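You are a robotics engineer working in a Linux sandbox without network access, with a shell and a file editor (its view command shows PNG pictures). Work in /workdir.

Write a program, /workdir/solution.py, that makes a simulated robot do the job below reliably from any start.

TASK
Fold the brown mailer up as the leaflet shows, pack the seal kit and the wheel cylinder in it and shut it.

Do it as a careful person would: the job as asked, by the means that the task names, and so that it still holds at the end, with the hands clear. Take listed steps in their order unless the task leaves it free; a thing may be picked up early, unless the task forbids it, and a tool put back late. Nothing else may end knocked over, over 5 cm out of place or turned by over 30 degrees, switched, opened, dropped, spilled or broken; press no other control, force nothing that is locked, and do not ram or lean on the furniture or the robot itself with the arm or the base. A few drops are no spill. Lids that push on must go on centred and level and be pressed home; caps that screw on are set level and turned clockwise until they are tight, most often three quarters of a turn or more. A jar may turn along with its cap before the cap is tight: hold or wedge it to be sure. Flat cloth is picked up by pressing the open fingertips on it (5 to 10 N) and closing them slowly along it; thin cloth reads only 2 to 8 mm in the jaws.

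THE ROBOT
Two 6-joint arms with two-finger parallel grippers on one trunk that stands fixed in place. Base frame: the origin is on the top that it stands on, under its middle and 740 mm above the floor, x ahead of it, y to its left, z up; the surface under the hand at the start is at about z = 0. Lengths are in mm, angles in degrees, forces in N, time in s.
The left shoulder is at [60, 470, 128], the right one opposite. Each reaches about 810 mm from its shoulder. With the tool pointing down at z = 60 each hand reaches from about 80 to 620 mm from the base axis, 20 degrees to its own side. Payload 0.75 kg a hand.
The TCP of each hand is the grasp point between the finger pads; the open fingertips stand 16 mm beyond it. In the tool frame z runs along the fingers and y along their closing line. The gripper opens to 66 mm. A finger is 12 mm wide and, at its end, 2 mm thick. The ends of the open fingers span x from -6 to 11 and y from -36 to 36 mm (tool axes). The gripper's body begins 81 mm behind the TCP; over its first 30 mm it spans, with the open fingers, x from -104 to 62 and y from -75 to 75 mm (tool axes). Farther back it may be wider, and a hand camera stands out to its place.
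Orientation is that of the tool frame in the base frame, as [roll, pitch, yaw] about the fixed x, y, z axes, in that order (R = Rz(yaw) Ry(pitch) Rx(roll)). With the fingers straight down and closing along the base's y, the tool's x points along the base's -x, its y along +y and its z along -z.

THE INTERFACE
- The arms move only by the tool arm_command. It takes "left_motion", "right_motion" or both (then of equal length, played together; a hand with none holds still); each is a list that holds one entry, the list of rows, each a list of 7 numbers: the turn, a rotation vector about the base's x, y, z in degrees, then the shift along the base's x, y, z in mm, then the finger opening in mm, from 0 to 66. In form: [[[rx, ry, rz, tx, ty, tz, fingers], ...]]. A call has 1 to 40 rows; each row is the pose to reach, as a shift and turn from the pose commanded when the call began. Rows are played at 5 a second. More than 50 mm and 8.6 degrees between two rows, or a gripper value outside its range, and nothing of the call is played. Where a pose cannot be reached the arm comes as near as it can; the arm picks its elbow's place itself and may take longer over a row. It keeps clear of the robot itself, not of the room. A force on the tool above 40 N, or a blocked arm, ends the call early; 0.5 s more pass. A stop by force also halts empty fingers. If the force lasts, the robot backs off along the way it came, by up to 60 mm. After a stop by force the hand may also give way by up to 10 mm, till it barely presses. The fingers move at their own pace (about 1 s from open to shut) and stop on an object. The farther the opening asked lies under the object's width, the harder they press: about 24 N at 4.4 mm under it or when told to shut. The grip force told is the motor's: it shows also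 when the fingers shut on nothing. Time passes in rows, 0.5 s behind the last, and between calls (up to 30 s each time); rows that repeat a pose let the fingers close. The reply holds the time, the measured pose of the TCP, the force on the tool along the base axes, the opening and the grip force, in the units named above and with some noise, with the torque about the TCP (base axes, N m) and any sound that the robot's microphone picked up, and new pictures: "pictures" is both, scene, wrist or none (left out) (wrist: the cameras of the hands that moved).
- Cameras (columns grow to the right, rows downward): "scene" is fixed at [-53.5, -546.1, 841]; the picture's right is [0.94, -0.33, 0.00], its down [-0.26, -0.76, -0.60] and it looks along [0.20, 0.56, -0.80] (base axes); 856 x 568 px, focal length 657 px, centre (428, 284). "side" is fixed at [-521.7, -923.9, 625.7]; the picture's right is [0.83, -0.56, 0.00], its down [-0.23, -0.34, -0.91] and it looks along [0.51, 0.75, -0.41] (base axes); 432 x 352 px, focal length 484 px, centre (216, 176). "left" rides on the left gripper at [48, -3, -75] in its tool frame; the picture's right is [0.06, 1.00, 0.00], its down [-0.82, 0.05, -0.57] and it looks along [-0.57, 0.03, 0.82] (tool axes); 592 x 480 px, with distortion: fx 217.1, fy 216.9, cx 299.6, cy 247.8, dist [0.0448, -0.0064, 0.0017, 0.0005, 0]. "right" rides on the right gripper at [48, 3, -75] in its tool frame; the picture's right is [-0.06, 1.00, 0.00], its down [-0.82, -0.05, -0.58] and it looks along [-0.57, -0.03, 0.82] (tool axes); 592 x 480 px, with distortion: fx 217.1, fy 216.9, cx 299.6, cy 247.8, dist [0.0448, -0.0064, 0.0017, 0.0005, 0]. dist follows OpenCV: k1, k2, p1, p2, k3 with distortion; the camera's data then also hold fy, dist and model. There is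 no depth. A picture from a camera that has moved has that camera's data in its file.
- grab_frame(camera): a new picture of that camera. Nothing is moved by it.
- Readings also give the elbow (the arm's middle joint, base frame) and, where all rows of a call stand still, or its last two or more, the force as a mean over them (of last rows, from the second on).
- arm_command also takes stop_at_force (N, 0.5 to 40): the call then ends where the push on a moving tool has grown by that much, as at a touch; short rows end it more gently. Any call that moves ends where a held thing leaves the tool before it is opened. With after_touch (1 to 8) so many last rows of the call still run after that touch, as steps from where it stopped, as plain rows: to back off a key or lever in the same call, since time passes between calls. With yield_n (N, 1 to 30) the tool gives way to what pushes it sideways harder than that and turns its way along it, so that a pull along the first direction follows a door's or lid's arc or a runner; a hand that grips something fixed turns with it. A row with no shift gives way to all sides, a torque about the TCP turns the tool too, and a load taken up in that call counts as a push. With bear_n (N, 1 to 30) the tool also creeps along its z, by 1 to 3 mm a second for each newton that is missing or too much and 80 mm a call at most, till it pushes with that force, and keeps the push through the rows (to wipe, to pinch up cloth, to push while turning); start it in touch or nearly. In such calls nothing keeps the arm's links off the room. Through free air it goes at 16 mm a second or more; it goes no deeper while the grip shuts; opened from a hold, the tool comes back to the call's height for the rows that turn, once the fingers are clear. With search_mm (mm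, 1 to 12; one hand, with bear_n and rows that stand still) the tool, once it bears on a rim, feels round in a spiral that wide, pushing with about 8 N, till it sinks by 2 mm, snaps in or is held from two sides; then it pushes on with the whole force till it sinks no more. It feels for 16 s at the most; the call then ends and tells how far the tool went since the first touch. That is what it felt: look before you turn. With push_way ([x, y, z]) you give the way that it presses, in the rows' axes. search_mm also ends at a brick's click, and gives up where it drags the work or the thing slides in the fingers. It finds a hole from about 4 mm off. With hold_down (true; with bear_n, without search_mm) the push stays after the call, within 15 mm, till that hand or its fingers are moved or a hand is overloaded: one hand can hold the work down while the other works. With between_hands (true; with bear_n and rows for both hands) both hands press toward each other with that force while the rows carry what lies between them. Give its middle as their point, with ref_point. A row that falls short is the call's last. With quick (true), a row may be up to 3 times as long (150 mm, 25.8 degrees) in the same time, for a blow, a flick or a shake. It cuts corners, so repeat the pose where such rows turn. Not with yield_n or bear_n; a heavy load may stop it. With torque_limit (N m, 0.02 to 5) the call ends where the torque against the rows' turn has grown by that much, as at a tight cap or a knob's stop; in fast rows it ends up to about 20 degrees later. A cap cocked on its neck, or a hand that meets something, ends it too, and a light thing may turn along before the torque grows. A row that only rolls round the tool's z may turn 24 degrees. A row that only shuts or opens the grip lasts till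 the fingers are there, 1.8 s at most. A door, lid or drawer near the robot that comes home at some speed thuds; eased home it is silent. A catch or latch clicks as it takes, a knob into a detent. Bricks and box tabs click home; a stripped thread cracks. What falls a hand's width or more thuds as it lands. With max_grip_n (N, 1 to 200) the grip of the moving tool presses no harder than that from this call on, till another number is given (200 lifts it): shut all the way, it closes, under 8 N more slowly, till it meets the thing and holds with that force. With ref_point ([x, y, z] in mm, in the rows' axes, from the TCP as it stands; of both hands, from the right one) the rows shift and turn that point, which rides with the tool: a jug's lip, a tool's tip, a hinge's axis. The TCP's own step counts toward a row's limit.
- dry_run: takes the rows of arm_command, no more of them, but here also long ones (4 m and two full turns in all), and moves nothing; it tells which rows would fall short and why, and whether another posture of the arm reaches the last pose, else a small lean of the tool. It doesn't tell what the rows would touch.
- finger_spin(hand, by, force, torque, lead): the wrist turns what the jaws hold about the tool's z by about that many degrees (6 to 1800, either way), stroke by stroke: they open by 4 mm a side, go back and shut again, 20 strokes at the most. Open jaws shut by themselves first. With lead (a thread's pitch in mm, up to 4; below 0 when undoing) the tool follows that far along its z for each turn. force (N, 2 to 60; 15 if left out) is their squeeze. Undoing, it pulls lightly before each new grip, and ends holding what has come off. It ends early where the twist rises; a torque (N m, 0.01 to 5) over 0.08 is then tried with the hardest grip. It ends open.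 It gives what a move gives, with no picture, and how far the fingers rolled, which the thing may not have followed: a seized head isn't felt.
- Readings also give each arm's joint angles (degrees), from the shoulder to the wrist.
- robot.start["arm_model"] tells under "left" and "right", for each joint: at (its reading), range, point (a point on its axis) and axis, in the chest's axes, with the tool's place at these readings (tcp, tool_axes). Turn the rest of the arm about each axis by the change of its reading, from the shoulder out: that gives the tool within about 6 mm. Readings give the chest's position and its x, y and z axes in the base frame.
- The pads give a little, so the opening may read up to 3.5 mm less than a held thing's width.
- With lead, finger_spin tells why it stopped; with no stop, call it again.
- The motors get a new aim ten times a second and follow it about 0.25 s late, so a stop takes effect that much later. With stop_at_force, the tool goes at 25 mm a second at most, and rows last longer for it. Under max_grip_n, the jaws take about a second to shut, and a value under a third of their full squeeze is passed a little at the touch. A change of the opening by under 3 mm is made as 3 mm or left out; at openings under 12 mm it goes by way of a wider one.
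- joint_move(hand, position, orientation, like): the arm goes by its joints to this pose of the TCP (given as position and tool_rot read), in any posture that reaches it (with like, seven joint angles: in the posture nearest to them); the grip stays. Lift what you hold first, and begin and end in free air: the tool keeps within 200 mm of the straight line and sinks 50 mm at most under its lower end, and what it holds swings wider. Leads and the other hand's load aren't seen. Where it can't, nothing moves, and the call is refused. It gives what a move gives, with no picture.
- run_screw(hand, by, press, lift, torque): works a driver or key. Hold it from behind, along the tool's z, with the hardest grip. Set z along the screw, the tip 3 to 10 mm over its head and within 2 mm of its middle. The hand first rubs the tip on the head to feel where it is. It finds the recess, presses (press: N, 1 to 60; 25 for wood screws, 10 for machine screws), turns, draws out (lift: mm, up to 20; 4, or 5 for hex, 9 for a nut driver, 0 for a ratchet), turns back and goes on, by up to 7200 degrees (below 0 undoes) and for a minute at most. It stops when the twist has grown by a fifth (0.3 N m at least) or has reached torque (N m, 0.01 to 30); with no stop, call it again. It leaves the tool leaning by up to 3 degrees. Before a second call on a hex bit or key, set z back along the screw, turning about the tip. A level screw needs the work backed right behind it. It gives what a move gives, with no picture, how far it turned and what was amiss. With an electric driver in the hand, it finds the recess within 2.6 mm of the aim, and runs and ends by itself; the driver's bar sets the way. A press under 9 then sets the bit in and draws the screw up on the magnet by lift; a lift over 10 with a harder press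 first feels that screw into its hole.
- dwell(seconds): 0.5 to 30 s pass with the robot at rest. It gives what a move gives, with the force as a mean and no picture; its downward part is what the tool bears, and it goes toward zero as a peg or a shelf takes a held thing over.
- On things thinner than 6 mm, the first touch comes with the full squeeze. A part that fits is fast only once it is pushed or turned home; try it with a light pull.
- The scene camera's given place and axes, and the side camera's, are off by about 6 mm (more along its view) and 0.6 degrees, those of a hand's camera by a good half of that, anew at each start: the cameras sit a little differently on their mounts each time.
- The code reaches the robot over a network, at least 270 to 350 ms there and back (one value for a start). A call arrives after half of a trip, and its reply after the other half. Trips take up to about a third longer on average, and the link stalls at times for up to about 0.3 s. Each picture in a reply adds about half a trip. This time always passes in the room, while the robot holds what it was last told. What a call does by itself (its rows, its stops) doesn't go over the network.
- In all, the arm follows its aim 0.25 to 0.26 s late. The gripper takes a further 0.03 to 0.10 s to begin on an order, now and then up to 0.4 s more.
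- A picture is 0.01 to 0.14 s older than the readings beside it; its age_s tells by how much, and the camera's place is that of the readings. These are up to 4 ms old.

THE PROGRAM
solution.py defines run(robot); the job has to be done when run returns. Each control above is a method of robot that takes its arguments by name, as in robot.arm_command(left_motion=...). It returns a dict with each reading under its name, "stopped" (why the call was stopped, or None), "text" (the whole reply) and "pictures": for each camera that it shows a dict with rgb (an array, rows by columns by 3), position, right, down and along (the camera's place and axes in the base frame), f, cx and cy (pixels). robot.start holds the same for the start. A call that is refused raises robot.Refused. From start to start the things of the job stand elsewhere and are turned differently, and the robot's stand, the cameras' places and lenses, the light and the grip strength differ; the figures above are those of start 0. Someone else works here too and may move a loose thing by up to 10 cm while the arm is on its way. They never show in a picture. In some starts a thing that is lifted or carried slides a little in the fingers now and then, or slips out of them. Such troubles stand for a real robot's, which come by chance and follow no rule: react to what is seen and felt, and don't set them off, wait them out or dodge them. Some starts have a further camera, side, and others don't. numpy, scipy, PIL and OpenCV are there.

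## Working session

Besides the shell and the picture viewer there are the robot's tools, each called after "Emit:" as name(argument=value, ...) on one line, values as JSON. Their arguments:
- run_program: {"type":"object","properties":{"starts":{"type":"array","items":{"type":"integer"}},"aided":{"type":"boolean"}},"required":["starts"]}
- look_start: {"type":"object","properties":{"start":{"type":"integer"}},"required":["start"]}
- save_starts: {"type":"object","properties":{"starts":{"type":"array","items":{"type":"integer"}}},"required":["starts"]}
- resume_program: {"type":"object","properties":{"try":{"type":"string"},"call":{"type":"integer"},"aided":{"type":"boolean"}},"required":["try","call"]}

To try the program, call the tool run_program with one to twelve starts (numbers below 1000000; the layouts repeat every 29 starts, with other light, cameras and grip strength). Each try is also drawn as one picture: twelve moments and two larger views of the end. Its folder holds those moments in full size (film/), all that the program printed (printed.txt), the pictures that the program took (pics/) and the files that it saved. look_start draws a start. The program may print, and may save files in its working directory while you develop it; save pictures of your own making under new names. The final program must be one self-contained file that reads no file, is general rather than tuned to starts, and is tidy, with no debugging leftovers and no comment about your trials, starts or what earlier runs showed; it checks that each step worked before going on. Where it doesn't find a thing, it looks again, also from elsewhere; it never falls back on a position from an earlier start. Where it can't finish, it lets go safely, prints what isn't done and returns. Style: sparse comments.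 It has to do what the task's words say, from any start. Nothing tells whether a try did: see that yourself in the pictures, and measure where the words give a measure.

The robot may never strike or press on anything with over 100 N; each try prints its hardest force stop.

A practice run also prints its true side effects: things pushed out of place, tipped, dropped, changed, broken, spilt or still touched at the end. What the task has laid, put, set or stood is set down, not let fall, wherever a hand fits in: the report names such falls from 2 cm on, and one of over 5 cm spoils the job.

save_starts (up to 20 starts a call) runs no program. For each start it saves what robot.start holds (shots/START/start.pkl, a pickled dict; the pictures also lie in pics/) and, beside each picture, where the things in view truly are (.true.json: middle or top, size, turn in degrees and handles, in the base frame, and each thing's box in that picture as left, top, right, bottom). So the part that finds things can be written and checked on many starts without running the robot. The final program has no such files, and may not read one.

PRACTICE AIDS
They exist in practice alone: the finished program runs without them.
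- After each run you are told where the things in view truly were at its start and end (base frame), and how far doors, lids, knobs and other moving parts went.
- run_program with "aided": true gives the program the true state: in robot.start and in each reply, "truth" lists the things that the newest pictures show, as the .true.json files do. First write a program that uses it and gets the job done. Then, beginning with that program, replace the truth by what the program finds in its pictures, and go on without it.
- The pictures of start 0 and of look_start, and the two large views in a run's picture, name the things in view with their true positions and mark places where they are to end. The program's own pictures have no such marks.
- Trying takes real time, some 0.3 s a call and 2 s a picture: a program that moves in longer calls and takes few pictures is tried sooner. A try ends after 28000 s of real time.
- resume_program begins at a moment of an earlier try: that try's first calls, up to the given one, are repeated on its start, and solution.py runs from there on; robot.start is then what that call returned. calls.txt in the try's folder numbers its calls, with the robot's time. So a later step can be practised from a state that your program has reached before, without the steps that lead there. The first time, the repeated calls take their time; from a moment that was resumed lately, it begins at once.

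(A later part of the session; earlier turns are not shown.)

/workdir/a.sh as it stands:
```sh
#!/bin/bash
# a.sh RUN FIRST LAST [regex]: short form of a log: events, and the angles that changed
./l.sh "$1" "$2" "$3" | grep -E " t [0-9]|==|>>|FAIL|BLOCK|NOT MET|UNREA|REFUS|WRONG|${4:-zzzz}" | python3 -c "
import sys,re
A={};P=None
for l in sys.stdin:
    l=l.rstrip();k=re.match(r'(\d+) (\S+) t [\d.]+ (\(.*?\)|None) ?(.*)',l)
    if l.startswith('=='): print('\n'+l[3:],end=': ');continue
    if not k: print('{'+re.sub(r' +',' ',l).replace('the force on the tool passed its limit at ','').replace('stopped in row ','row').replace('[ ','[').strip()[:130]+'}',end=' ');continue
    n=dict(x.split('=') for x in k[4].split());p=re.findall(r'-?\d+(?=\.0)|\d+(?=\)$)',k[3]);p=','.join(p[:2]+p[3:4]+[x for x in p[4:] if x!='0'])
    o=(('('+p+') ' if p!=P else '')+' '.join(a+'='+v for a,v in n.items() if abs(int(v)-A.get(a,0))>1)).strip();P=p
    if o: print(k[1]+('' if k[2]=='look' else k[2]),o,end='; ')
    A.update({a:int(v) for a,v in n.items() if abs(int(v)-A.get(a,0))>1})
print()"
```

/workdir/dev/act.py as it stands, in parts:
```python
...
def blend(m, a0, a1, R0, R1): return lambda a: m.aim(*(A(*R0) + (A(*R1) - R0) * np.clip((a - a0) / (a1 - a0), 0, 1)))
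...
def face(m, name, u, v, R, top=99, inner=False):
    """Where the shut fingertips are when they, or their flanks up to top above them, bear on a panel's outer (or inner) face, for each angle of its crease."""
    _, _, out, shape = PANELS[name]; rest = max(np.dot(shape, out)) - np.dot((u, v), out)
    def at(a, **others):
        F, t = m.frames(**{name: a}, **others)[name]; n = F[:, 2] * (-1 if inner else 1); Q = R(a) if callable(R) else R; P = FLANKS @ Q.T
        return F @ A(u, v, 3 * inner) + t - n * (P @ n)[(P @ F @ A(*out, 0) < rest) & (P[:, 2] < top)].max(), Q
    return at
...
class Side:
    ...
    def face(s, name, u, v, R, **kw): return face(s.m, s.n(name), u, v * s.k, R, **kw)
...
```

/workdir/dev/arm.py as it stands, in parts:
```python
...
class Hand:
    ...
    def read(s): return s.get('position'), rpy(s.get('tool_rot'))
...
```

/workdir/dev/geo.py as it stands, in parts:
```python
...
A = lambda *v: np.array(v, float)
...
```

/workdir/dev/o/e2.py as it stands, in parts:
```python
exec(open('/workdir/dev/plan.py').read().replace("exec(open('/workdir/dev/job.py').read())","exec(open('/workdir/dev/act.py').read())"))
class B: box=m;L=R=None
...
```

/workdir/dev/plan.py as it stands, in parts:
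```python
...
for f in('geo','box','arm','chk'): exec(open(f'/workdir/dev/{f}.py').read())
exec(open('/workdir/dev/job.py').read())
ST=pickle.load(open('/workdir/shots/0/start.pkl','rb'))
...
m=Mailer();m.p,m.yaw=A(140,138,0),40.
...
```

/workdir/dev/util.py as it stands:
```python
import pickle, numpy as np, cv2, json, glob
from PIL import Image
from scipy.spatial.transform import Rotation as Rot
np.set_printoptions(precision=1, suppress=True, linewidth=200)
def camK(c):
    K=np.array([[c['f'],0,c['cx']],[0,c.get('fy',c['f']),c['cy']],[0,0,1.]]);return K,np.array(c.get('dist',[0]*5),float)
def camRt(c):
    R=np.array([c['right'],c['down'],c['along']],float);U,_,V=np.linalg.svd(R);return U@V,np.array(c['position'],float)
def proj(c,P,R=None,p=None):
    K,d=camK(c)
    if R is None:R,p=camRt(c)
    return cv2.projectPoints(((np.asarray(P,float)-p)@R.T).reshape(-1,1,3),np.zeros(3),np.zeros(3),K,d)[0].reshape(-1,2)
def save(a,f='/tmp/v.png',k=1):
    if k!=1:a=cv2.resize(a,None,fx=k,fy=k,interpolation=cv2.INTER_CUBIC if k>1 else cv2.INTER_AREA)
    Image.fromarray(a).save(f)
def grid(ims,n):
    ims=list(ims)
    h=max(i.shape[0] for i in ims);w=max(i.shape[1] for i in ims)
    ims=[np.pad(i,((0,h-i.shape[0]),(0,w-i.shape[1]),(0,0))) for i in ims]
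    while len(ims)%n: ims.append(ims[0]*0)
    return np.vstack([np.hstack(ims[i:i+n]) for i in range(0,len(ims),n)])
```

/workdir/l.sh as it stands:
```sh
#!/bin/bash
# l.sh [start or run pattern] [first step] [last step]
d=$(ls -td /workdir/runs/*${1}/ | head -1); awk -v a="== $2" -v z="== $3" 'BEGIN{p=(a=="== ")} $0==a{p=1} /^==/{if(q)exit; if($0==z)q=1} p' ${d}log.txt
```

Emit:
run_program(starts=[40,51,3,43,24,58,7,18], aided=true)

```text
start 40: the program ran to its end; ended at 594 s after 388 calls; force stops 0; side effects: parcel is still touched; picture: runs/079_start40/film.png
truly, at the start (base frame, mm): brown mailer middle [93.0, 199.0, 2.0], turned -61.0 degrees; seal kit middle [152.0, -196.0, 20.0], turned -101.0 degrees; brown mailer inside top [96.0, 201.0, 3.0], turned -61.0 degrees; wheel cylinder middle [58.0, -178.0, 25.0], turned -101.0 degrees; blue shorts middle [295.0, -374.0, 33.0], its own corners (two of the hem, then the upper outer ends) [[287.0, -426.0, 1.0], [404.0, -421.0, 1.0], [418.0, -313.0, 3.0], [269.0, -286.0, 3.0]], the middle of its top edge [374.0, -358.0, 1.0], 18% lying open; brown mailer tuck flap middle [307.0, 318.0, 2.0], turned to -0.0 degrees (shut 90.0, open 0.0); brown mailer left lid wing middle [189.0, 368.0, 2.0], turned to 0.0 degrees (shut 90.0, open 0.0); brown mailer lid middle [238.0, 280.0, 2.0], turned to -0.0 degrees (shut 90.0, open 0.0); box leaflet middle [493.0, 187.0, 133.0], turned -108.0 degrees; brown mailer left back ear middle [113.0, 334.0, 2.0], turned to 0.0 degrees (shut 90.0, open 0.0); brown mailer right lid wing middle [287.0, 192.0, 2.0], turned to 0.0 degrees (shut 90.0, open 0.0); brown mailer back wall middle [166.0, 240.0, 2.0], turned to -0.0 degrees (shut 90.0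, open 0.0); brown mailer right back ear middle [217.0, 145.0, 2.0], turned to 0.0 degrees (shut 90.0, open 0.0); brown mailer left outer wall middle [34.0, 305.0, 2.0], turned to -0.0 degrees (shut 90.0, open 0.0); brown mailer left wall top middle [17.0, 337.0, 2.0], turned to -0.0 degrees (shut 90.0, open 0.0); scrap tray middle [275.0, 510.0, -168.0], turned -90.0 degrees
truly, at the end (base frame, mm): brown mailer middle [246.0, 148.0, 2.0], turned -83.0 degrees; seal kit middle [152.0, -196.0, 20.0], turned -101.0 degrees; brown mailer inside top [250.0, 148.0, 3.0], turned -83.0 degrees; wheel cylinder middle [58.0, -178.0, 25.0], turned -101.0 degrees; brown mailer front wall middle [189.0, 141.0, 33.0], turned to 79.7 degrees (shut 90.0, open 0.0); brown mailer left front ear middle [164.0, 241.0, 30.0], turned to -37.2 degrees (shut 90.0, open 0.0); brown mailer left outer wall middle [232.0, 268.0, 2.0], turned to 0.1 degrees (shut 90.0, open 0.0); brown mailer back wall middle [303.0, 155.0, 34.0], turned to 79.7 degrees (shut 90.0, open 0.0); brown mailer right front ear middle [222.0, 59.0, 36.0], turned to 89.0 degrees (shut 90.0, open 0.0); brown mailer left wall top middle [227.0, 303.0, 2.0], turned to 0.1 degrees (shut 90.0, open 0.0); brown mailer right inner wall middle [267.0, -21.0, 57.0], turned to 36.6 degrees (shut 90.0, open 0.0); brown mailer left back ear middle [304.0, 258.0, 30.0], turned to -37.4 degrees (shut 90.0, open 0.0); brown mailer right lid wing middle [329.0, 56.0, 114.0], turned to 0.4 degrees (shut 90.0, open 0.0); brown mailer right back ear middle [291.0, 66.0, 36.0], turned to 86.8 degrees (shut 90.0, open 0.0); brown mailer left inner wall middle [223.0, 338.0, 2.0], turned to -0.0 degrees (shut 90.0, open 0.0); brown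 mailer right wall top middle [265.0, -3.0, 28.0], turned to 1.4 degrees (shut 90.0, open 0.0)
truly, parts that move: brown mailer tuck flap turns from 90 (shut) to 0 (open) degrees: -0 at the start, -0 to 38.4 on the way, 16.2 at the end; brown mailer left lid wing turns from 90 (shut) to 0 (open) degrees: 0 at the start, 0 to 0.2 on the way, 0.2 at the end; brown mailer lid turns from 90 (shut) to 0 (open) degrees: -0 at the start, -0.4 to 11.7 on the way, 0.3 at the end; brown mailer left back ear turns from 90 (shut) to 0 (open) degrees: 0 at the start, -78 to 0.2 on the way, -37.4 at the end; brown mailer right lid wing turns from 90 (shut) to 0 (open) degrees: 0 at the start, 0 to 0.5 on the way, 0.4 at the end; brown mailer back wall turns from 90 (shut) to 0 (open) degrees: -0 at the start, -0.1 to 163.1 on the way, 79.7 at the end; brown mailer right back ear turns from 90 (shut) to 0 (open) degrees: 0 at the start, -78 to 164.1 on the way, 86.8 at the end; brown mailer left outer wall turns from 90 (shut) to 0 (open) degrees: -0 at the start, -0 to 0.2 on the way, 0.1 at the end
FAILED side_upR

start 51: the program ran to its end; ended at 339 s after 238 calls; force stops 0; side effects: none; picture: runs/079_start51/film.png
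truly, at the start (base frame, mm): brown mailer middle [73.0, 192.0, 2.0], turned -69.0 degrees; seal kit middle [176.0, -163.0, 20.0], turned 110.0 degrees; brown mailer inside top [77.0, 194.0, 3.0], turned -69.0 degrees; wheel cylinder middle [266.0, -131.0, 25.0], turned 110.0 degrees; goods board middle [218.0, -148.0, 6.0], turned 110.0 degrees; brown mailer right inner wall middle [142.0, 13.0, 2.0], turned to -0.0 degrees (shut 90.0, open 0.0); brown mailer right back ear middle [189.0, 121.0, 2.0], turned to 0.0 degrees (shut 90.0, open 0.0); brown mailer right wall top middle [130.0, 46.0, 2.0], turned to -0.0 degrees (shut 90.0, open 0.0); brown mailer right lid wing middle [265.0, 158.0, 2.0], turned to 0.0 degrees (shut 90.0, open 0.0); brown mailer right outer wall middle [117.0, 79.0, 2.0], turned to -0.0 degrees (shut 90.0, open 0.0); brown mailer tuck flap middle [302.0, 280.0, 2.0], turned to -0.0 degrees (shut 90.0, open 0.0); brown mailer lid middle [229.0, 252.0, 2.0], turned to -0.0 degrees (shut 90.0, open 0.0); box leaflet middle [585.0, 83.0, 133.0], turned -88.0 degrees; brown mailer left lid wing middle [192.0, 346.0, 2.0], turned to 0.0 degrees (shut 90.0, open 0.0); brown mailer back wall middle [152.0, 222.0, 2.0], turned to -0.0 degrees (shut 90.0, open 0.0); brown mailer left back ear middle [112.0, 322.0, 2.0], turned to 0.0 degrees (shut 90.0, open 0.0)
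truly, at the end (base frame, mm): brown mailer middle [286.0, 160.0, 2.0], turned -77.0 degrees; seal kit middle [176.0, -163.0, 20.0], turned 110.0 degrees; brown mailer inside top [290.0, 161.0, 3.0], turned -77.0 degrees; wheel cylinder middle [266.0, -131.0, 25.0], turned 110.0 degrees; brown mailer tuck flap middle [318.0, 168.0, 194.0], turned to 12.7 degrees (shut 90.0, open 0.0); goods board middle [218.0, -148.0, 6.0], turned 110.0 degrees; brown mailer lid middle [329.0, 170.0, 116.0], turned to 0.5 degrees (shut 90.0, open 0.0); brown mailer right inner wall middle [328.0, -26.0, 9.0], turned to 12.4 degrees (shut 90.0, open 0.0); brown mailer left lid wing middle [307.0, 268.0, 116.0], turned to 0.1 degrees (shut 90.0, open 0.0); brown mailer right lid wing middle [351.0, 72.0, 116.0], turned to 0.1 degrees (shut 90.0, open 0.0); brown mailer right wall top middle [320.0, 7.0, 2.0], turned to 0.4 degrees (shut 90.0, open 0.0); brown mailer right front ear middle [230.0, 38.0, 9.0], turned to 0.9 degrees (shut 90.0, open 0.0); brown mailer right outer wall middle [313.0, 42.0, 2.0], turned to -0.0 degrees (shut 90.0, open 0.0); brown mailer right back ear middle [370.0, 74.0, 33.0], turned to -36.9 degrees (shut 90.0, open 0.0); brown mailer back wall middle [334.0, 171.0, 34.0], turned to 93.5 degrees (shut 90.0, open 0.0); brown mailer left back ear middle [325.0, 275.0, 33.0], turned to -36.9 degrees (shut 90.0, open 0.0)
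truly, parts that move: brown mailer right inner wall turns from 90 (shut) to 0 (open) degrees: -0 at the start, -0 to 35 on the way, 12.4 at the end; brown mailer right back ear turns from 90 (shut) to 0 (open) degrees: 0 at the start, -76.3 to 0.4 on the way, -36.9 at the end; brown mailer right wall top turns from 90 (shut) to 0 (open) degrees: -0 at the start, -0.9 to 2.7 on the way, 0.4 at the end; brown mailer right lid wing turns from 90 (shut) to 0 (open) degrees: 0 at the start, 0 to 0.1 on the way, 0.1 at the end; brown mailer right outer wall turns from 90 (shut) to 0 (open) degrees: -0 at the start, -0.1 to 0.6 on the way, -0 at the end; brown mailer tuck flap turns from 90 (shut) to 0 (open) degrees: -0 at the start, -0 to 39.4 on the way, 12.7 at the end; brown mailer lid turns from 90 (shut) to 0 (open) degrees: -0 at the start, -0.3 to 12.4 on the way, 0.5 at the end; brown mailer left lid wing turns from 90 (shut) to 0 (open) degrees: 0 at the start, 0 to 0.1 on the way, 0.1 at the end
FAILED turn2

start 3: the program ran to its end; ended at 602 s after 385 calls; force stops 1, the hardest at 40 N; side effects: parcel is still touched; picture: runs/079_start3/film.png
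truly, at the start (base frame, mm): brown mailer middle [122.0, 178.0, 2.0], turned -113.0 degrees; seal kit middle [18.0, -189.0, 20.0], turned 84.0 degrees; brown mailer inside top [126.0, 176.0, 3.0], turned -113.0 degrees; wheel cylinder middle [114.0, -199.0, 25.0], turned 84.0 degrees; brown mailer tuck flap middle [348.0, 82.0, 2.0], turned to -0.0 degrees (shut 90.0, open 0.0); brown mailer right lid wing middle [236.0, 20.0, 2.0], turned to 0.0 degrees (shut 90.0, open 0.0); brown mailer lid middle [275.0, 113.0, 2.0], turned to -0.0 degrees (shut 90.0, open 0.0); brown mailer left lid wing middle [314.0, 206.0, 2.0], turned to 0.0 degrees (shut 90.0, open 0.0); brown mailer left back ear middle [240.0, 244.0, 2.0], turned to 0.0 degrees (shut 90.0, open 0.0); brown mailer right back ear middle [156.0, 46.0, 2.0], turned to 0.0 degrees (shut 90.0, open 0.0); box leaflet middle [534.0, 172.0, 133.0], turned -111.0 degrees; brown mailer back wall middle [200.0, 145.0, 2.0], turned to -0.0 degrees (shut 90.0, open 0.0); brown mailer left outer wall middle [169.0, 289.0, 2.0], turned to -0.0 degrees (shut 90.0, open 0.0); brown mailer left wall top middle [183.0, 322.0, 2.0], turned to -0.0 degrees (shut 90.0, open 0.0); brown mailer left inner wall middle [197.0, 354.0, 2.0], turned to -0.0 degrees (shut 90.0, open 0.0); brown mailer right outer wall middle [75.0, 66.0, 2.0], turned to -0.0 degrees (shut 90.0, open 0.0)
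truly, at the end (base frame, mm): brown mailer middle [249.0, 151.0, 2.0], turned -82.0 degrees; seal kit middle [18.0, -189.0, 20.0], turned 84.0 degrees; brown mailer inside top [252.0, 152.0, 3.0], turned -82.0 degrees; wheel cylinder middle [114.0, -199.0, 25.0], turned 84.0 degrees; brown mailer front wall middle [192.0, 143.0, 33.0], turned to 79.8 degrees (shut 90.0, open 0.0); brown mailer left front ear middle [164.0, 242.0, 30.0], turned to -37.8 degrees (shut 90.0, open 0.0); brown mailer left outer wall middle [231.0, 271.0, 2.0], turned to 0.1 degrees (shut 90.0, open 0.0); brown mailer back wall middle [305.0, 159.0, 34.0], turned to 79.8 degrees (shut 90.0, open 0.0); brown mailer right inner wall middle [273.0, -16.0, 62.0], turned to 27.8 degrees (shut 90.0, open 0.0); brown mailer right front ear middle [227.0, 62.0, 36.0], turned to 89.2 degrees (shut 90.0, open 0.0); brown mailer left wall top middle [226.0, 306.0, 2.0], turned to 0.2 degrees (shut 90.0, open 0.0); brown mailer left back ear middle [303.0, 263.0, 30.0], turned to -37.2 degrees (shut 90.0, open 0.0); brown mailer right lid wing middle [333.0, 62.0, 115.0], turned to 0.2 degrees (shut 90.0, open 0.0); brown mailer right back ear middle [295.0, 71.0, 36.0], turned to 86.7 degrees (shut 90.0, open 0.0); brown mailer left inner wall middle [220.0, 341.0, 2.0], turned to 0.1 degrees (shut 90.0, open 0.0); brown mailer right wall top middle [270.0, 4.0, 34.0], turned to 1.3 degrees (shut 90.0, open 0.0)
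truly, parts that move: brown mailer tuck flap turns from 90 (shut) to 0 (open) degrees: -0 at the start, -0 to 40.1 on the way, 16.9 at the end; brown mailer right lid wing turns from 90 (shut) to 0 (open) degrees: 0 at the start, 0 to 0.3 on the way, 0.2 at the end; brown mailer lid turns from 90 (shut) to 0 (open) degrees: -0 at the start, -0.1 to 11.7 on the way, 1.4 at the end; brown mailer left lid wing turns from 90 (shut) to 0 (open) degrees: 0 at the start, 0 to 0.4 on the way, 0.3 at the end; brown mailer left back ear turns from 90 (shut) to 0 (open) degrees: 0 at the start, -77.7 to 0.4 on the way, -37.2 at the end; brown mailer right back ear turns from 90 (shut) to 0 (open) degrees: 0 at the start, -77.7 to 163.5 on the way, 86.7 at the end; brown mailer back wall turns from 90 (shut) to 0 (open) degrees: -0 at the start, -0.1 to 163.1 on the way, 79.8 at the end; brown mailer left outer wall turns from 90 (shut) to 0 (open) degrees: -0 at the start, -0 to 0.2 on the way, 0.1 at the end
FAILED side_upR

start 43: the program ran to its end; ended at 588 s after 399 calls; force stops 0; side effects: parcel is still touched; picture: runs/079_start43/film.png
truly, at the start (base frame, mm): brown mailer middle [87.0, 186.0, 2.0], turned -98.0 degrees; seal kit middle [151.0, -272.0, 20.0], turned -100.0 degrees; brown mailer inside top [91.0, 186.0, 3.0], turned -98.0 degrees; wheel cylinder middle [56.0, -255.0, 25.0], turned -100.0 degrees; box leaflet middle [535.0, 238.0, 133.0], turned -77.0 degrees; brown mailer tuck flap middle [329.0, 150.0, 2.0], turned to -0.0 degrees (shut 90.0, open 0.0); brown mailer left lid wing middle [266.0, 262.0, 2.0], turned to 0.0 degrees (shut 90.0, open 0.0); brown mailer lid middle [251.0, 162.0, 2.0], turned to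 -0.0 degrees (shut 90.0, open 0.0); blue shorts middle [345.0, -374.0, 33.0], its own corners (two of the hem, then the upper outer ends) [[337.0, -426.0, 1.0], [454.0, -421.0, 1.0], [468.0, -313.0, 3.0], [319.0, -286.0, 3.0]], the middle of its top edge [424.0, -358.0, 1.0], 18% lying open; brown mailer left back ear middle [184.0, 281.0, 2.0], turned to 0.0 degrees (shut 90.0, open 0.0); brown mailer back wall middle [170.0, 174.0, 2.0], turned to -0.0 degrees (shut 90.0, open 0.0); brown mailer right lid wing middle [236.0, 62.0, 2.0], turned to 0.0 degrees (shut 90.0, open 0.0); brown mailer right back ear middle [153.0, 68.0, 2.0], turned to 0.0 degrees (shut 90.0, open 0.0); brown mailer left outer wall middle [105.0, 306.0, 2.0], turned to -0.0 degrees (shut 90.0, open 0.0); brown mailer left wall top middle [110.0, 342.0, 2.0], turned to -0.0 degrees (shut 90.0, open 0.0); goods board middle [106.0, -264.0, 6.0], turned -100.0 degrees
truly, at the end (base frame, mm): brown mailer middle [249.0, 150.0, 2.0], turned -82.0 degrees; seal kit middle [151.0, -272.0, 20.0], turned -100.0 degrees; brown mailer inside top [253.0, 150.0, 3.0], turned -82.0 degrees; wheel cylinder middle [56.0, -255.0, 25.0], turned -100.0 degrees; brown mailer front wall middle [193.0, 142.0, 33.0], turned to 79.6 degrees (shut 90.0, open 0.0); brown mailer left front ear middle [165.0, 242.0, 30.0], turned to -36.8 degrees (shut 90.0, open 0.0); brown mailer left outer wall middle [233.0, 269.0, 2.0], turned to 0.1 degrees (shut 90.0, open 0.0); brown mailer right inner wall middle [273.0, -19.0, 53.0], turned to 46.4 degrees (shut 90.0, open 0.0); brown mailer back wall middle [306.0, 157.0, 34.0], turned to 79.5 degrees (shut 90.0, open 0.0); brown mailer left wall top middle [228.0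, 305.0, 2.0], turned to -0.0 degrees (shut 90.0, open 0.0); brown mailer right front ear middle [227.0, 61.0, 36.0], turned to 89.7 degrees (shut 90.0, open 0.0); brown mailer left back ear middle [305.0, 261.0, 30.0], turned to -36.3 degrees (shut 90.0, open 0.0); brown mailer right lid wing middle [335.0, 60.0, 114.0], turned to 0.5 degrees (shut 90.0, open 0.0); brown mailer right wall top middle [271.0, -2.0, 23.0], turned to -0.1 degrees (shut 90.0, open 0.0); brown mailer left inner wall middle [223.0, 340.0, 2.0], turned to -0.0 degrees (shut 90.0, open 0.0); brown mailer right back ear middle [296.0, 69.0, 36.0], turned to 86.9 degrees (shut 90.0, open 0.0)
truly, parts that move: brown mailer tuck flap turns from 90 (shut) to 0 (open) degrees: -0 at the start, -0 to 37.3 on the way, 15.5 at the end; brown mailer left lid wing turns from 90 (shut) to 0 (open) degrees: 0 at the start, 0 to 0.2 on the way, 0.2 at the end; brown mailer lid turns from 90 (shut) to 0 (open) degrees: -0 at the start, -0.3 to 12.4 on the way, 0.2 at the end; brown mailer left back ear turns from 90 (shut) to 0 (open) degrees: 0 at the start, -76.2 to 0.3 on the way, -36.3 at the end; brown mailer back wall turns from 90 (shut) to 0 (open) degrees: -0 at the start, -0.2 to 162.9 on the way, 79.5 at the end; brown mailer right lid wing turns from 90 (shut) to 0 (open) degrees: 0 at the start, 0 to 0.7 on the way, 0.5 at the end; brown mailer right back ear turns from 90 (shut) to 0 (open) degrees: 0 at the start, -76.2 to 165.4 on the way, 86.9 at the end; brown mailer left outer wall turns from 90 (shut) to 0 (open) degrees: -0 at the start, -0 to 0.4 on the way, 0.1 at the end
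FAILED side_upR

start 24: the program ran to its end; ended at 664 s after 439 calls; force stops 1, the hardest at 40 N; side effects: parcel is still touched; picture: runs/079_start24/film.png
truly, at the start (base frame, mm): brown mailer middle [145.0, 153.0, 2.0], turned -103.0 degrees; seal kit middle [140.0, -204.0, 20.0], turned -107.0 degrees; brown mailer inside top [149.0, 152.0, 3.0], turned -103.0 degrees; wheel cylinder middle [48.0, -176.0, 25.0], turned -107.0 degrees; box leaflet middle [549.0, 203.0, 133.0], turned -76.0 degrees; brown mailer left lid wing middle [330.0, 213.0, 2.0], turned to 0.0 degrees (shut 90.0, open 0.0); brown mailer tuck flap middle [384.0, 97.0, 2.0], turned to -0.0 degrees (shut 90.0, open 0.0); brown mailer right lid wing middle [284.0, 17.0, 2.0], turned to 0.0 degrees (shut 90.0, open 0.0); brown mailer lid middle [307.0, 115.0, 2.0], turned to -0.0 degrees (shut 90.0, open 0.0); brown mailer left back ear middle [250.0, 239.0, 2.0], turned to 0.0 degrees (shut 90.0, open 0.0); brown mailer right back ear middle [201.0, 29.0, 2.0], turned to 0.0 degrees (shut 90.0, open 0.0); brown mailer back wall middle [227.0, 134.0, 2.0], turned to -0.0 degrees (shut 90.0, open 0.0); brown mailer right inner wall middle [101.0, -34.0, 2.0], turned to -0.0 degrees (shut 90.0, open 0.0); brown mailer right wall top middle [109.0, 0.0, 2.0], turned to -0.0 degrees (shut 90.0, open 0.0); brown mailer right outer wall middle [118.0, 35.0, 2.0], turned to -0.0 degrees (shut 90.0, open 0.0); goods board middle [97.0, -191.0, 6.0], turned -107.0 degrees
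truly, at the end (base frame, mm): brown mailer middle [245.0, 149.0, 2.0], turned -82.0 degrees; seal kit middle [140.0, -204.0, 20.0], turned -107.0 degrees; brown mailer inside top [249.0, 149.0, 3.0], turned -82.0 degrees; wheel cylinder middle [48.0, -176.0, 25.0], turned -107.0 degrees; brown mailer front wall middle [188.0, 141.0, 33.0], turned to 79.8 degrees (shut 90.0, open 0.0); brown mailer left front ear middle [161.0, 241.0, 30.0], turned to -38.0 degrees (shut 90.0, open 0.0); brown mailer left outer wall middle [228.0, 269.0, 2.0], turned to 0.1 degrees (shut 90.0, open 0.0); brown mailer right inner wall middle [267.0, -10.0, 75.0], turned to 14.5 degrees (shut 90.0, open 0.0); brown mailer back wall middle [302.0, 157.0, 34.0], turned to 79.6 degrees (shut 90.0, open 0.0); brown mailer left wall top middle [223.0, 304.0, 2.0], turned to 0.0 degrees (shut 90.0, open 0.0); brown mailer right front ear middle [222.0, 60.0, 36.0], turned to 89.9 degrees (shut 90.0, open 0.0); brown mailer left back ear middle [300.0, 261.0, 30.0], turned to -36.2 degrees (shut 90.0, open 0.0); brown mailer right lid wing middle [330.0, 59.0, 114.0], turned to 0.2 degrees (shut 90.0, open 0.0); brown mailer right wall top middle [264.0, 10.0, 46.0], turned to 1.4 degrees (shut 90.0, open 0.0); brown mailer right back ear middle [291.0, 69.0, 36.0], turned to 88.1 degrees (shut 90.0, open 0.0); brown mailer left inner wall middle [218.0, 339.0, 2.0], turned to -0.0 degrees (shut 90.0, open 0.0)
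truly, parts that move: brown mailer left lid wing turns from 90 (shut) to 0 (open) degrees: 0 at the start, 0 to 0.4 on the way, 0.3 at the end; brown mailer tuck flap turns from 90 (shut) to 0 (open) degrees: -0 at the start, -0 to 39.1 on the way, 16.6 at the end; brown mailer right lid wing turns from 90 (shut) to 0 (open) degrees: 0 at the start, 0 to 0.3 on the way, 0.2 at the end; brown mailer lid turns from 90 (shut) to 0 (open) degrees: -0 at the start, -0.2 to 12.1 on the way, 0.3 at the end; brown mailer left back ear turns from 90 (shut) to 0 (open) degrees: 0 at the start, -75.9 to 0.4 on the way, -36.2 at the end; brown mailer right back ear turns from 90 (shut) to 0 (open) degrees: 0 at the start, -75.9 to 167.2 on the way, 88.1 at the end; brown mailer back wall turns from 90 (shut) to 0 (open) degrees: -0 at the start, -0.2 to 162.8 on the way, 79.6 at the end; brown mailer right inner wall turns from 90 (shut) to 0 (open) degrees: -0 at the start, -0.1 to 34.7 on the way, 14.5 at the end
FAILED side_upR

start 58: the program ran to its end; ended at 305 s after 183 calls; force stops 2, the hardest at 41 N; side effects: parcel right side is still touched; parcel flap is still touched; picture: runs/079_start58/film.png
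truly, at the start (base frame, mm): brown mailer middle [159.0, 145.0, 2.0], turned -79.0 degrees; seal kit middle [77.0, -302.0, 20.0], turned 164.0 degrees; brown mailer inside top [163.0, 146.0, 3.0], turned -79.0 degrees; wheel cylinder middle [104.0, -210.0, 25.0], turned 164.0 degrees; brown mailer right lid wing middle [341.0, 77.0, 2.0], turned to 0.0 degrees (shut 90.0, open 0.0); brown mailer lid middle [322.0, 176.0, 2.0], turned to -0.0 degrees (shut 90.0, open 0.0); brown mailer right back ear middle [260.0, 55.0, 2.0], turned to 0.0 degrees (shut 90.0, open 0.0); brown mailer tuck flap middle [399.0, 191.0, 2.0], turned to -0.0 degrees (shut 90.0, open 0.0); brown mailer back wall middle [241.0, 161.0, 2.0], turned to -0.0 degrees (shut 90.0, open 0.0); box leaflet middle [577.0, 127.0, 133.0], turned -96.0 degrees; blue shorts middle [345.0, -374.0, 33.0], its own corners (two of the hem, then the upper outer ends) [[337.0, -426.0, 1.0], [454.0, -421.0, 1.0], [468.0, -313.0, 3.0], [319.0, -286.0, 3.0]], the middle of its top edge [424.0, -358.0, 1.0], 18% lying open; brown mailer right outer wall middle [182.0, 26.0, 2.0], turned to -0.0 degrees (shut 90.0, open 0.0); brown mailer right wall top middle [188.0, -9.0, 2.0], turned to -0.0 degrees (shut 90.0, open 0.0); brown mailer left lid wing middle [303.0, 275.0, 2.0], turned to 0.0 degrees (shut 90.0, open 0.0); brown mailer right inner wall middle [195.0, -43.0, 2.0], turned to -0.0 degrees (shut 90.0, open 0.0); brown mailer left back ear middle [220.0, 266.0, 2.0], turned to 0.0 degrees (shut 90.0, open 0.0)
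truly, at the end (base frame, mm): brown mailer middle [164.0, 153.0, 2.0], turned -46.0 degrees; seal kit middle [77.0, -302.0, 20.0], turned 164.0 degrees; brown mailer inside top [167.0, 156.0, 3.0], turned -46.0 degrees; wheel cylinder middle [104.0, -210.0, 25.0], turned 164.0 degrees; brown mailer right outer wall middle [248.0, 65.0, 2.0], turned to -0.0 degrees (shut 90.0, open 0.0); brown mailer right wall top middle [272.0, 39.0, 2.0], turned to 0.7 degrees (shut 90.0, open 0.0); brown mailer right back ear middle [298.0, 132.0, 6.0], turned to 1.4 degrees (shut 90.0, open 0.0); brown mailer right inner wall middle [296.0, 14.0, 9.0], turned to 12.0 degrees (shut 90.0, open 0.0); brown mailer tuck flap middle [242.0, 227.0, 118.0], turned to 80.0 degrees (shut 90.0, open 0.0); brown mailer right front ear middle [179.0, 19.0, 8.0], turned to 1.3 degrees (shut 90.0, open 0.0); brown mailer right lid wing middle [325.0, 166.0, 58.0], turned to -1.3 degrees (shut 90.0, open 0.0); brown mailer lid middle [255.0, 239.0, 59.0], turned to 72.1 degrees (shut 90.0, open 0.0); brown mailer back wall middle [225.0, 211.0, 6.0], turned to 7.2 degrees (shut 90.0, open 0.0); brown mailer front wall middle [104.0, 96.0, 8.0], turned to 10.7 degrees (shut 90.0, open 0.0); brown mailer left lid wing middle [186.0, 313.0, 58.0], turned to -1.3 degrees (shut 90.0, open 0.0); brown mailer left back ear middle [150.0, 288.0, 6.0], turned to 0.4 degrees (shut 90.0, open 0.0)
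truly, parts that move: brown mailer right lid wing turns from 90 (shut) to 0 (open) degrees: 0 at the start, -5.4 to 0.7 on the way, -1.3 at the end; brown mailer lid turns from 90 (shut) to 0 (open) degrees: -0 at the start, -0 to 137.8 on the way, 72.1 at the end; brown mailer right back ear turns from 90 (shut) to 0 (open) degrees: 0 at the start, 0 to 1.4 on the way, 1.4 at the end; brown mailer tuck flap turns from 90 (shut) to 0 (open) degrees: -0 at the start, -16.2 to 147.9 on the way, 80 at the end; brown mailer back wall turns from 90 (shut) to 0 (open) degrees: -0 at the start, -0.2 to 68.7 on the way, 7.2 at the end; brown mailer right outer wall turns from 90 (shut) to 0 (open) degrees: -0 at the start, -0.2 to 0.6 on the way, -0 at the end; brown mailer right wall top turns from 90 (shut) to 0 (open) degrees: -0 at the start, -0.6 to 5.3 on the way, 0.7 at the end; brown mailer left lid wing turns from 90 (shut) to 0 (open) degrees: 0 at the start, -5.4 to 0.7 on the way, -1.3 at the end
FAILED back_over

start 7: the program ran to its end; ended at 337 s after 231 calls; force stops 2, the hardest at 51 N; side effects: parcel right back ear is still touched; parcel right side is still touched; picture: runs/079_start7/film.png
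truly, at the start (base frame, mm): brown mailer middle [113.0, 189.0, 2.0], turned -106.0 degrees; seal kit middle [56.0, -274.0, 20.0], turned -164.0 degrees; brown mailer inside top [117.0, 188.0, 3.0], turned -106.0 degrees; wheel cylinder middle [29.0, -182.0, 25.0], turned -164.0 degrees; brown mailer right lid wing middle [245.0, 46.0, 2.0], turned to 0.0 degrees (shut 90.0, open 0.0); brown mailer left lid wing middle [300.0, 240.0, 2.0], turned to 0.0 degrees (shut 90.0, open 0.0); brown mailer left back ear middle [222.0, 270.0, 2.0], turned to 0.0 degrees (shut 90.0, open 0.0); brown mailer right back ear middle [163.0, 63.0, 2.0], turned to 0.0 degrees (shut 90.0, open 0.0); box leaflet middle [540.0, 3.0, 133.0], turned -82.0 degrees; brown mailer tuck flap middle [348.0, 122.0, 2.0], turned to -0.0 degrees (shut 90.0, open 0.0); brown mailer lid middle [273.0, 143.0, 2.0], turned to -0.0 degrees (shut 90.0, open 0.0); brown mailer back wall middle [194.0, 166.0, 2.0], turned to -0.0 degrees (shut 90.0, open 0.0); brown mailer left wall top middle [156.0, 340.0, 2.0], turned to -0.0 degrees (shut 90.0, open 0.0); brown mailer left outer wall middle [146.0, 305.0, 2.0], turned to -0.0 degrees (shut 90.0, open 0.0); brown mailer left inner wall middle [165.0, 373.0, 2.0], turned to -0.0 degrees (shut 90.0, open 0.0); brown mailer right wall top middle [70.0, 38.0, 2.0], turned to -0.0 degrees (shut 90.0, open 0.0)
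truly, at the end (base frame, mm): brown mailer middle [122.0, 64.0, 2.0], turned -11.0 degrees; seal kit middle [56.0, -274.0, 20.0], turned -164.0 degrees; brown mailer inside top [122.0, 68.0, 4.0], turned -11.0 degrees; wheel cylinder middle [29.0, -182.0, 25.0], turned -164.0 degrees; brown mailer right back ear middle [242.0, 119.0, 19.0], turned to -6.3 degrees (shut 90.0, open 0.0); brown mailer right outer wall middle [240.0, 40.0, 2.0], turned to -1.2 degrees (shut 90.0, open 0.0); brown mailer right wall top middle [275.0, 33.0, 2.0], turned to 1.1 degrees (shut 90.0, open 0.0); brown mailer right lid wing middle [235.0, 124.0, 87.0], turned to -13.7 degrees (shut 90.0, open 0.0); brown mailer lid middle [136.0, 139.0, 83.0], turned to 85.6 degrees (shut 90.0, open 0.0); brown mailer back wall middle [137.0, 140.0, 22.0], turned to 37.0 degrees (shut 90.0, open 0.0); brown mailer right inner wall middle [309.0, 27.0, 8.0], turned to 11.7 degrees (shut 90.0, open 0.0); brown mailer right front ear middle [211.0, -37.0, 8.0], turned to 0.9 degrees (shut 90.0, open 0.0); brown mailer tuck flap middle [127.0, 97.0, 149.0], turned to 2.6 degrees (shut 90.0, open 0.0); brown mailer left lid wing middle [37.0, 159.0, 83.0], turned to -1.3 degrees (shut 90.0, open 0.0); brown mailer left back ear middle [31.0, 160.0, 20.0], turned to 0.6 degrees (shut 90.0, open 0.0); brown mailer front wall middle [105.0, -18.0, 7.0], turned to 8.7 degrees (shut 90.0, open 0.0)
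truly, parts that move: brown mailer right lid wing turns from 90 (shut) to 0 (open) degrees: 0 at the start, -31.1 to 0.4 on the way, -13.7 at the end; brown mailer left lid wing turns from 90 (shut) to 0 (open) degrees: 0 at the start, -11.8 to 0.4 on the way, -1.3 at the end; brown mailer left back ear turns from 90 (shut) to 0 (open) degrees: 0 at the start, 0 to 0.7 on the way, 0.6 at the end; brown mailer right back ear turns from 90 (shut) to 0 (open) degrees: 0 at the start, -9.5 to 0.2 on the way, -6.3 at the end; brown mailer tuck flap turns from 90 (shut) to 0 (open) degrees: -0 at the start, -13.8 to 40.2 on the way, 2.6 at the end; brown mailer lid turns from 90 (shut) to 0 (open) degrees: -0 at the start, -0.1 to 140.9 on the way, 85.6 at the end; brown mailer back wall turns from 90 (shut) to 0 (open) degrees: -0 at the start, -0 to 77.7 on the way, 37 at the end; brown mailer left wall top turns from 90 (shut) to 0 (open) degrees: -0 at the start, -0 to -0 on the way, 0 at the end
FAILED back_over

start 18: the program ran to its end; ended at 579 s after 389 calls; force stops 0; side effects: parcel is still touched; picture: runs/079_start18/film.png
truly, at the start (base frame, mm): brown mailer middle [162.0, 111.0, 2.0], turned -93.0 degrees; seal kit middle [71.0, -216.0, 20.0], turned 14.0 degrees; brown mailer inside top [166.0, 111.0, 3.0], turned -93.0 degrees; wheel cylinder middle [94.0, -310.0, 25.0], turned 14.0 degrees; brown mailer right lid wing middle [323.0, 2.0, 2.0], turned to 0.0 degrees (shut 90.0, open 0.0); brown mailer lid middle [328.0, 103.0, 2.0], turned to -0.0 degrees (shut 90.0, open 0.0); brown mailer tuck flap middle [407.0, 99.0, 2.0], turned to -0.0 degrees (shut 90.0, open 0.0); brown mailer back wall middle [246.0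, 107.0, 2.0], turned to -0.0 degrees (shut 90.0, open 0.0); brown mailer right back ear middle [239.0, 0.0, 2.0], turned to 0.0 degrees (shut 90.0, open 0.0); brown mailer left lid wing middle [333.0, 204.0, 2.0], turned to 0.0 degrees (shut 90.0, open 0.0); brown mailer left back ear middle [250.0, 215.0, 2.0], turned to 0.0 degrees (shut 90.0, open 0.0); brown mailer right outer wall middle [156.0, -10.0, 2.0], turned to -0.0 degrees (shut 90.0, open 0.0); box leaflet middle [563.0, 217.0, 133.0], turned -87.0 degrees; brown mailer right wall top middle [155.0, -46.0, 2.0], turned to -0.0 degrees (shut 90.0, open 0.0); brown mailer right inner wall middle [153.0, -81.0, 2.0], turned to -0.0 degrees (shut 90.0, open 0.0); brown mailer left outer wall middle [168.0, 232.0, 2.0], turned to -0.0 degrees (shut 90.0, open 0.0)
truly, at the end (base frame, mm): brown mailer middle [249.0, 150.0, 2.0], turned -82.0 degrees; seal kit middle [71.0, -216.0, 20.0], turned 14.0 degrees; brown mailer inside top [253.0, 151.0, 3.0], turned -82.0 degrees; wheel cylinder middle [94.0, -310.0, 25.0], turned 14.0 degrees; brown mailer front wall middle [192.0, 142.0, 33.0], turned to 79.7 degrees (shut 90.0, open 0.0); brown mailer left front ear middle [165.0, 242.0, 30.0], turned to -37.3 degrees (shut 90.0, open 0.0); brown mailer left outer wall middle [232.0, 270.0, 2.0], turned to 0.1 degrees (shut 90.0, open 0.0); brown mailer right inner wall middle [271.0, -8.0, 75.0], turned to 15.0 degrees (shut 90.0, open 0.0); brown mailer back wall middle [306.0, 158.0, 34.0], turned to 79.6 degrees (shut 90.0, open 0.0); brown mailer right front ear middle [227.0, 61.0, 36.0], turned to 89.3 degrees (shut 90.0, open 0.0); brown mailer left wall top middle [227.0, 306.0, 2.0], turned to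 0.0 degrees (shut 90.0, open 0.0); brown mailer left back ear middle [305.0, 262.0, 30.0], turned to -36.9 degrees (shut 90.0, open 0.0); brown mailer right lid wing middle [335.0, 61.0, 114.0], turned to 0.4 degrees (shut 90.0, open 0.0); brown mailer right wall top middle [269.0, 12.0, 46.0], turned to 1.4 degrees (shut 90.0, open 0.0); brown mailer right back ear middle [296.0, 70.0, 36.0], turned to 86.5 degrees (shut 90.0, open 0.0); brown mailer left inner wall middle [222.0, 340.0, 2.0], turned to -0.1 degrees (shut 90.0, open 0.0)
truly, parts that move: brown mailer right lid wing turns from 90 (shut) to 0 (open) degrees: 0 at the start, 0 to 0.6 on the way, 0.4 at the end; brown mailer lid turns from 90 (shut) to 0 (open) degrees: -0 at the start, -0.1 to 11.9 on the way, -0 at the end; brown mailer tuck flap turns from 90 (shut) to 0 (open) degrees: -0 at the start, -0 to 40.8 on the way, 16.6 at the end; brown mailer back wall turns from 90 (shut) to 0 (open) degrees: -0 at the start, -0.1 to 163 on the way, 79.6 at the end; brown mailer right back ear turns from 90 (shut) to 0 (open) degrees: 0 at the start, -77.2 to 164 on the way, 86.5 at the end; brown mailer left lid wing turns from 90 (shut) to 0 (open) degrees: 0 at the start, 0 to 0.4 on the way, 0.3 at the end; brown mailer left back ear turns from 90 (shut) to 0 (open) degrees: 0 at the start, -77.2 to 0.4 on the way, -36.9 at the end; brown mailer right outer wall turns from 90 (shut) to 0 (open) degrees: -0 at the start, -0.1 to 79.1 on the way, 78.9 at the end
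FAILED side_upR
```

```bash
cd /workdir; for s in t40 t24 t58 t7 t51; do echo "#### $s"; ./a.sh $s | cut -c1-520; done
```

```text
#### t40

start: 
turn1: 24 (93,199,29); 32 (122,189,45); 36 (131,177,46); 54 (139,173,50); 58 (142,171,51); 62 (144,170,52); 68 (144,169,52); 
flips: 88 (145,163,52) innerR=13; 107 (153,160,48) front=13; 126 (145,150,47) tuck=14; 
back_up: 134 (145,154,47); 142up back=56 lid=12 tuck=20; 146 back=24 tuck=16; 
back_over: 149up back=65 lid=9 tuck=19; 151down lid=5 tuck=16; 169 (143,148,50) back=94 tuck=13 bearL=-38 bearR=-38; 
turn2: 189 (240,153,10) back=85 tuck=16; 204 (267,157,10); 
front_up: 212 (267,160,10); 228up (279,164,5,6) front=78 fearR=-6 outerR=6 topR=2; 232 (279,164,5) front=39 fearR=-2; 
front_over: 256 (294,160,1) front=93 fearL=-38 fearR=-38 bearR=-36; 
hold_left: 264 (293,158,1); 275 (240,161,7) front=86; 
ear_b1R: 284 (242,155,7) bearR=-34; 296ear (242,154,7) back=88 bearR=91; 300 (243,154,7) bearR=46; 
ear_b2R: 313over (243,153,7) back=80 bearR=164; 317 bearR=87; 
ear_fR: 337ear front=79 fearR=157; 341 (243,152,7) fearR=89; 
side_upR: 350 (245,149,7); 358up (246,148,7) outerR=73 topR=8 innerR=26; 362 innerR=16; {NOT MET {'outerR': 0}} 369up outerR=77 topR=5 innerR=21; 373 innerR=16; {NOT MET {'outerR': 0}} 381up outerR=60 innerR=54; 385 innerR=37; {NOT MET {'outerR': 0}} {FAILED side_upR} 
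#### t24

start: 
turn1: 24 (145,153,-13); 32 (98,176,15); 36 (92,164,24); 42 (91,163,24); 54 (126,193,44); 58 (126,183,44); 76 (132,177,48); 80 (136,175,50); {81 >> row3 (left hand): 40 N} 88 (143,170,51); 
flips: 108 (143,165,51) innerR=12; 126 (152,166,48); 140 (159,166,48) front=2; 155 (173,171,48) front=8; 174 (169,160,48) tuck=15; 
back_up: 182 (169,162,48); 190up back=55 lid=12 tuck=21; 194 back=23 tuck=17; 
back_over: 197up back=65 lid=9 tuck=19; 199down (169,161,48) lid=6 tuck=16; 217 (167,159,49) back=93 bearL=-37 bearR=-37; 
turn2: 225 (168,158,49); 236 (262,155,11) back=90; 
front_up: 245 (263,158,11); 262up (281,164,5,5) front=73 fearR=-4 outerR=5 topR=2; 266 (281,165,5) front=36; 
front_over: 290 (292,160,1) front=93 fearL=-38 fearR=-38; 
hold_left: 298 (292,159,1); 311 (244,164,8) front=86 back=88; 326 (238,161,8); 
ear_b1R: 335 (241,155,8); 347ear (241,154,8) back=90 bearR=96; 351 bearR=49; 
ear_b2R: 364over back=79 bearR=167; 368 (241,153,8) bearR=88; 
ear_fR: 388ear (242,153,8) front=79 fearR=158; 392 fearR=90; 
side_upR: 401 (244,150,8); 409up outerR=74 topR=8 innerR=24; 413 innerR=14; {NOT MET {'outerR': 0}} 421up (245,149,8) outerR=78 topR=4 innerR=19; 425 innerR=14; {NOT MET {'outerR': 0}} 432up innerR=18; 436 innerR=14; {NOT MET {'outerR': 0}} {FAILED side_upR} 
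#### t58

start: 
turn1: 24 (159,145,11); 32 (144,179,47); 36 (149,164,53); 42 (150,162,53); 
flips: 62 (146,157,53) innerR=12; 80 (152,154,49) front=13; 99 (151,143,49) tuck=15; 
back_up: 107 (151,145,49); 114up (151,144,49) back=55 lid=12 tuck=22; 118 (150,144,49) back=23 tuck=17; 
back_over: 121up back=66 lid=9 tuck=20; 123down (151,144,49) back=35 lid=130 tuck=16; 139 (150,144,49) front=10 back=27 lid=82 tuck=-2; {NOT MET {'back': 27}} 142up back=44 lid=108; {143 >> row14 (left hand): 41 N} {BLOCKED} 147blocked (164,153,44) lid=105 tuck=96; 152 back=12 lid=81 tuck=54; 155up back=20 lid=107 tuck=57; 157down lid=42 tuck=148; {171 >> row2 (left hand): 40 N} {BLOCKED} 175blocked lid=104 tuck=106; 180 back=7 lid=72 tuck=80; {FAILED back_over} 
#### t7

start: 
turn1: 24 (113,189,-16); 32 (79,175,12); {33 >> row4 (left hand): 40 N} 40 (80,173,11); 52 (103,186,34); 56 (105,179,36); 60 (108,176,36); 66 (109,174,36); 77 (128,182,48); 81 (141,170,50); 87 (141,169,50); 
flips: 107 (138,169,50) innerR=12; 125 (148,173,50) front=10; 144 (144,167,50) tuck=15; 
back_up: 152 (144,169,50); 160up back=55 lid=12 tuck=22; 164 back=23 tuck=17; 
back_over: 167up back=66 lid=9 tuck=20; 169down (140,157,53) back=44 lid=88 tuck=16; {177 >> row2 (left hand): 51 N} {BLOCKED} 181blocked (122,54,81) back=56 lid=50 bearR=-9; 186 (123,54,81) back=50 lid=46; 189up back=58 lid=65; 191down (123,58,82,6) back=20 lid=133 bearR=-2; 207 (122,64,79) back=33 lid=100 bearR=-5 wingR=-13; {NOT MET {'back': 33}} 210up (122,63,79) back=49 lid=122; 212down (122,65,79,6) back=30 lid=133 wingL=-2 outerR=-2; 228 (122,64,79) back=37 lid=86 tuck=3; {NOT MET {'back': 37}} {FAILED back_
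#### t51

start: 
turn1: 24 (73,192,21); 32 (109,186,38); 36 (116,175,40); 42 (118,174,41); 54 (134,176,49); 58 (141,172,51); 62 (145,167,52); 68 (146,166,52); 
flips: 89 (146,160,52) innerR=12; 108 (149,164,53) front=13; 126 (148,158,54) tuck=15; 
back_up: 134 (148,160,54); 142up (147,160,54,1) back=54 lid=12 tuck=23; 146 (147,160,54) back=22 tuck=17; 
back_over: 149up back=64 lid=9 tuck=19; 151down lid=6 tuck=16; 169 (147,156,55) back=93 tuck=14 bearL=-37 bearR=-37; 
turn2: 177 (150,152,54); 188 (285,164,12) tuck=12; 203 (287,160,12); 220 (287,161,12); 235 (286,160,13); {FAILED turn2} 
```

```bash
cd /workdir; grep -h "got" runs/079*/log.txt | cut -c1-90 | head -24; cat > /tmp/c.py <<'E'
exec(open('/workdir/dev/plan.py').read().replace("exec(open('/workdir/dev/job.py').read())","exec(open('/workdir/dev/act.py').read())"))
np.set_printoptions(precision=1,suppress=True)
m.p,m.yaw=A(0,0,0),0.;R=blend(m, 110, 170, (180, 48, 180), (180, 32, 180))
for a in(66,90,110,135,150,160,170): print(a,face(m,'back',np.interp(a,(95,135),(104,124)),-60,R)(a)[0],face(m,'lid',124,-60,R(a))(0,back=a)[0])
E
python3 /tmp/c.py; ./v.py @079_start58 w=420 n=3 121_up 123_down 118_look_left
```

```text
    got 147.54004675633217 F [-0.6  9.3 19.7] [-12.4 -62.9  42.3]
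    got 154.1886697789345 F [-2.1 11.3 25.3] [-16.6 -63.3  35.7]
    got 164.2863951068365 F [-1.2 14.7 30.5] [-21.2 -63.6  24.9]
    got 147.7840834769809 F [-8.6  8.2 21.7] [  4.8 -67.   34.7]
    got 154.80180887169766 F [-10.2  11.5  25.8] [  9.  -68.   29.2]
    got 165.31074257203892 F [-12.   12.6  29.8] [ 12.9 -68.3  20.3]
    got 147.61246739906133 F [-0.9  9.7 22. ] [ -9.4 -62.   42.2]
    got 154.13802551266159 F [ 0.2 11.4 25. ] [-13.1 -63.4  35.8]
    got 165.33106865393657 F [ 0.5  9.7 27.4] [-16.7 -65.7  23.7]
    got 147.72254163797615 F [-10.8  12.4  23.6] [  3.5 -66.2  34.7]
    got 154.819030523581 F [-9.7 11.1 27.1] [  8.3 -67.8  29.1]
    got 164.81011012755994 F [-13.1  15.4  30.8] [ 12.5 -68.8  20.7]
    got 148.4649444984043 F [-0.6 12.3 20.4] [-12.2 -63.3  41.4]
    got 154.77722401433786 F [-2.2 14.6 25.2] [-16.9 -64.5  35.1]
    got 164.70400539581343 F [-1.  14.4 29.2] [-22.4 -65.4  24.5]
    got 147.78277094212092 F [-9.8 10.7 22.9] [  3.8 -66.5  34.7]
    got 154.85006010084834 F [-9.3 11.2 25. ] [  9.  -68.1  29.1]
    got 164.46611073562116 F [-11.   13.5  29.1] [ 13.1 -69.7  21. ]
    got 148.2657836676904 F [-0.3 12.1 22.7] [-11.1 -62.9  41.6]
    got 154.60323219712382 F [-1.7 13.  25.7] [-15.8 -63.9  35.3]
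    got 164.52388358727742 F [-0.9 16.1 30.4] [-20.6 -64.7  24.7]
    got 148.57592393811686 F [-9.7  9.9 22.3] [  4.4 -67.5  34.1]
    got 155.06731636051535 F [-10.3  12.2  26.1] [  9.2 -69.2  28.9]
    got 165.45468222405836 F [-13.3  16.1  29.7] [ 13.1 -69.6  20.2]
66 [ 81.7 -60.   45.5] [ 89.9 -60.   63.8]
90 [ 59. -60.  54.] [ 59. -60.  74.]
110 [ 29.6 -60.   57.4] [ 31.3 -60.   71.3]
135 [  0.9 -60.   53.5] [  1.7 -60.   54.2]
150 [-10.  -60.   39.9] [-10.  -60.   39.9]
160 [-15.4 -60.   29.6] [-15.4 -60.   29.6]
170 [-19.3 -60.   17.6] [-19.1 -60.   18.5]Traceback (most recent call last):
  File "/workdir/./v.py", line 28, in <module>
    save(grid(ims,min(n,len(ims))))
         ~~~~^^^^^^^^^^^^^^^^^^^^^
  File "/workdir/dev/util.py", line 18, in grid
    h=max(i.shape[0] for i in ims);w=max(i.shape[1] for i in ims)
ValueError: max() iterable argument is empty
```

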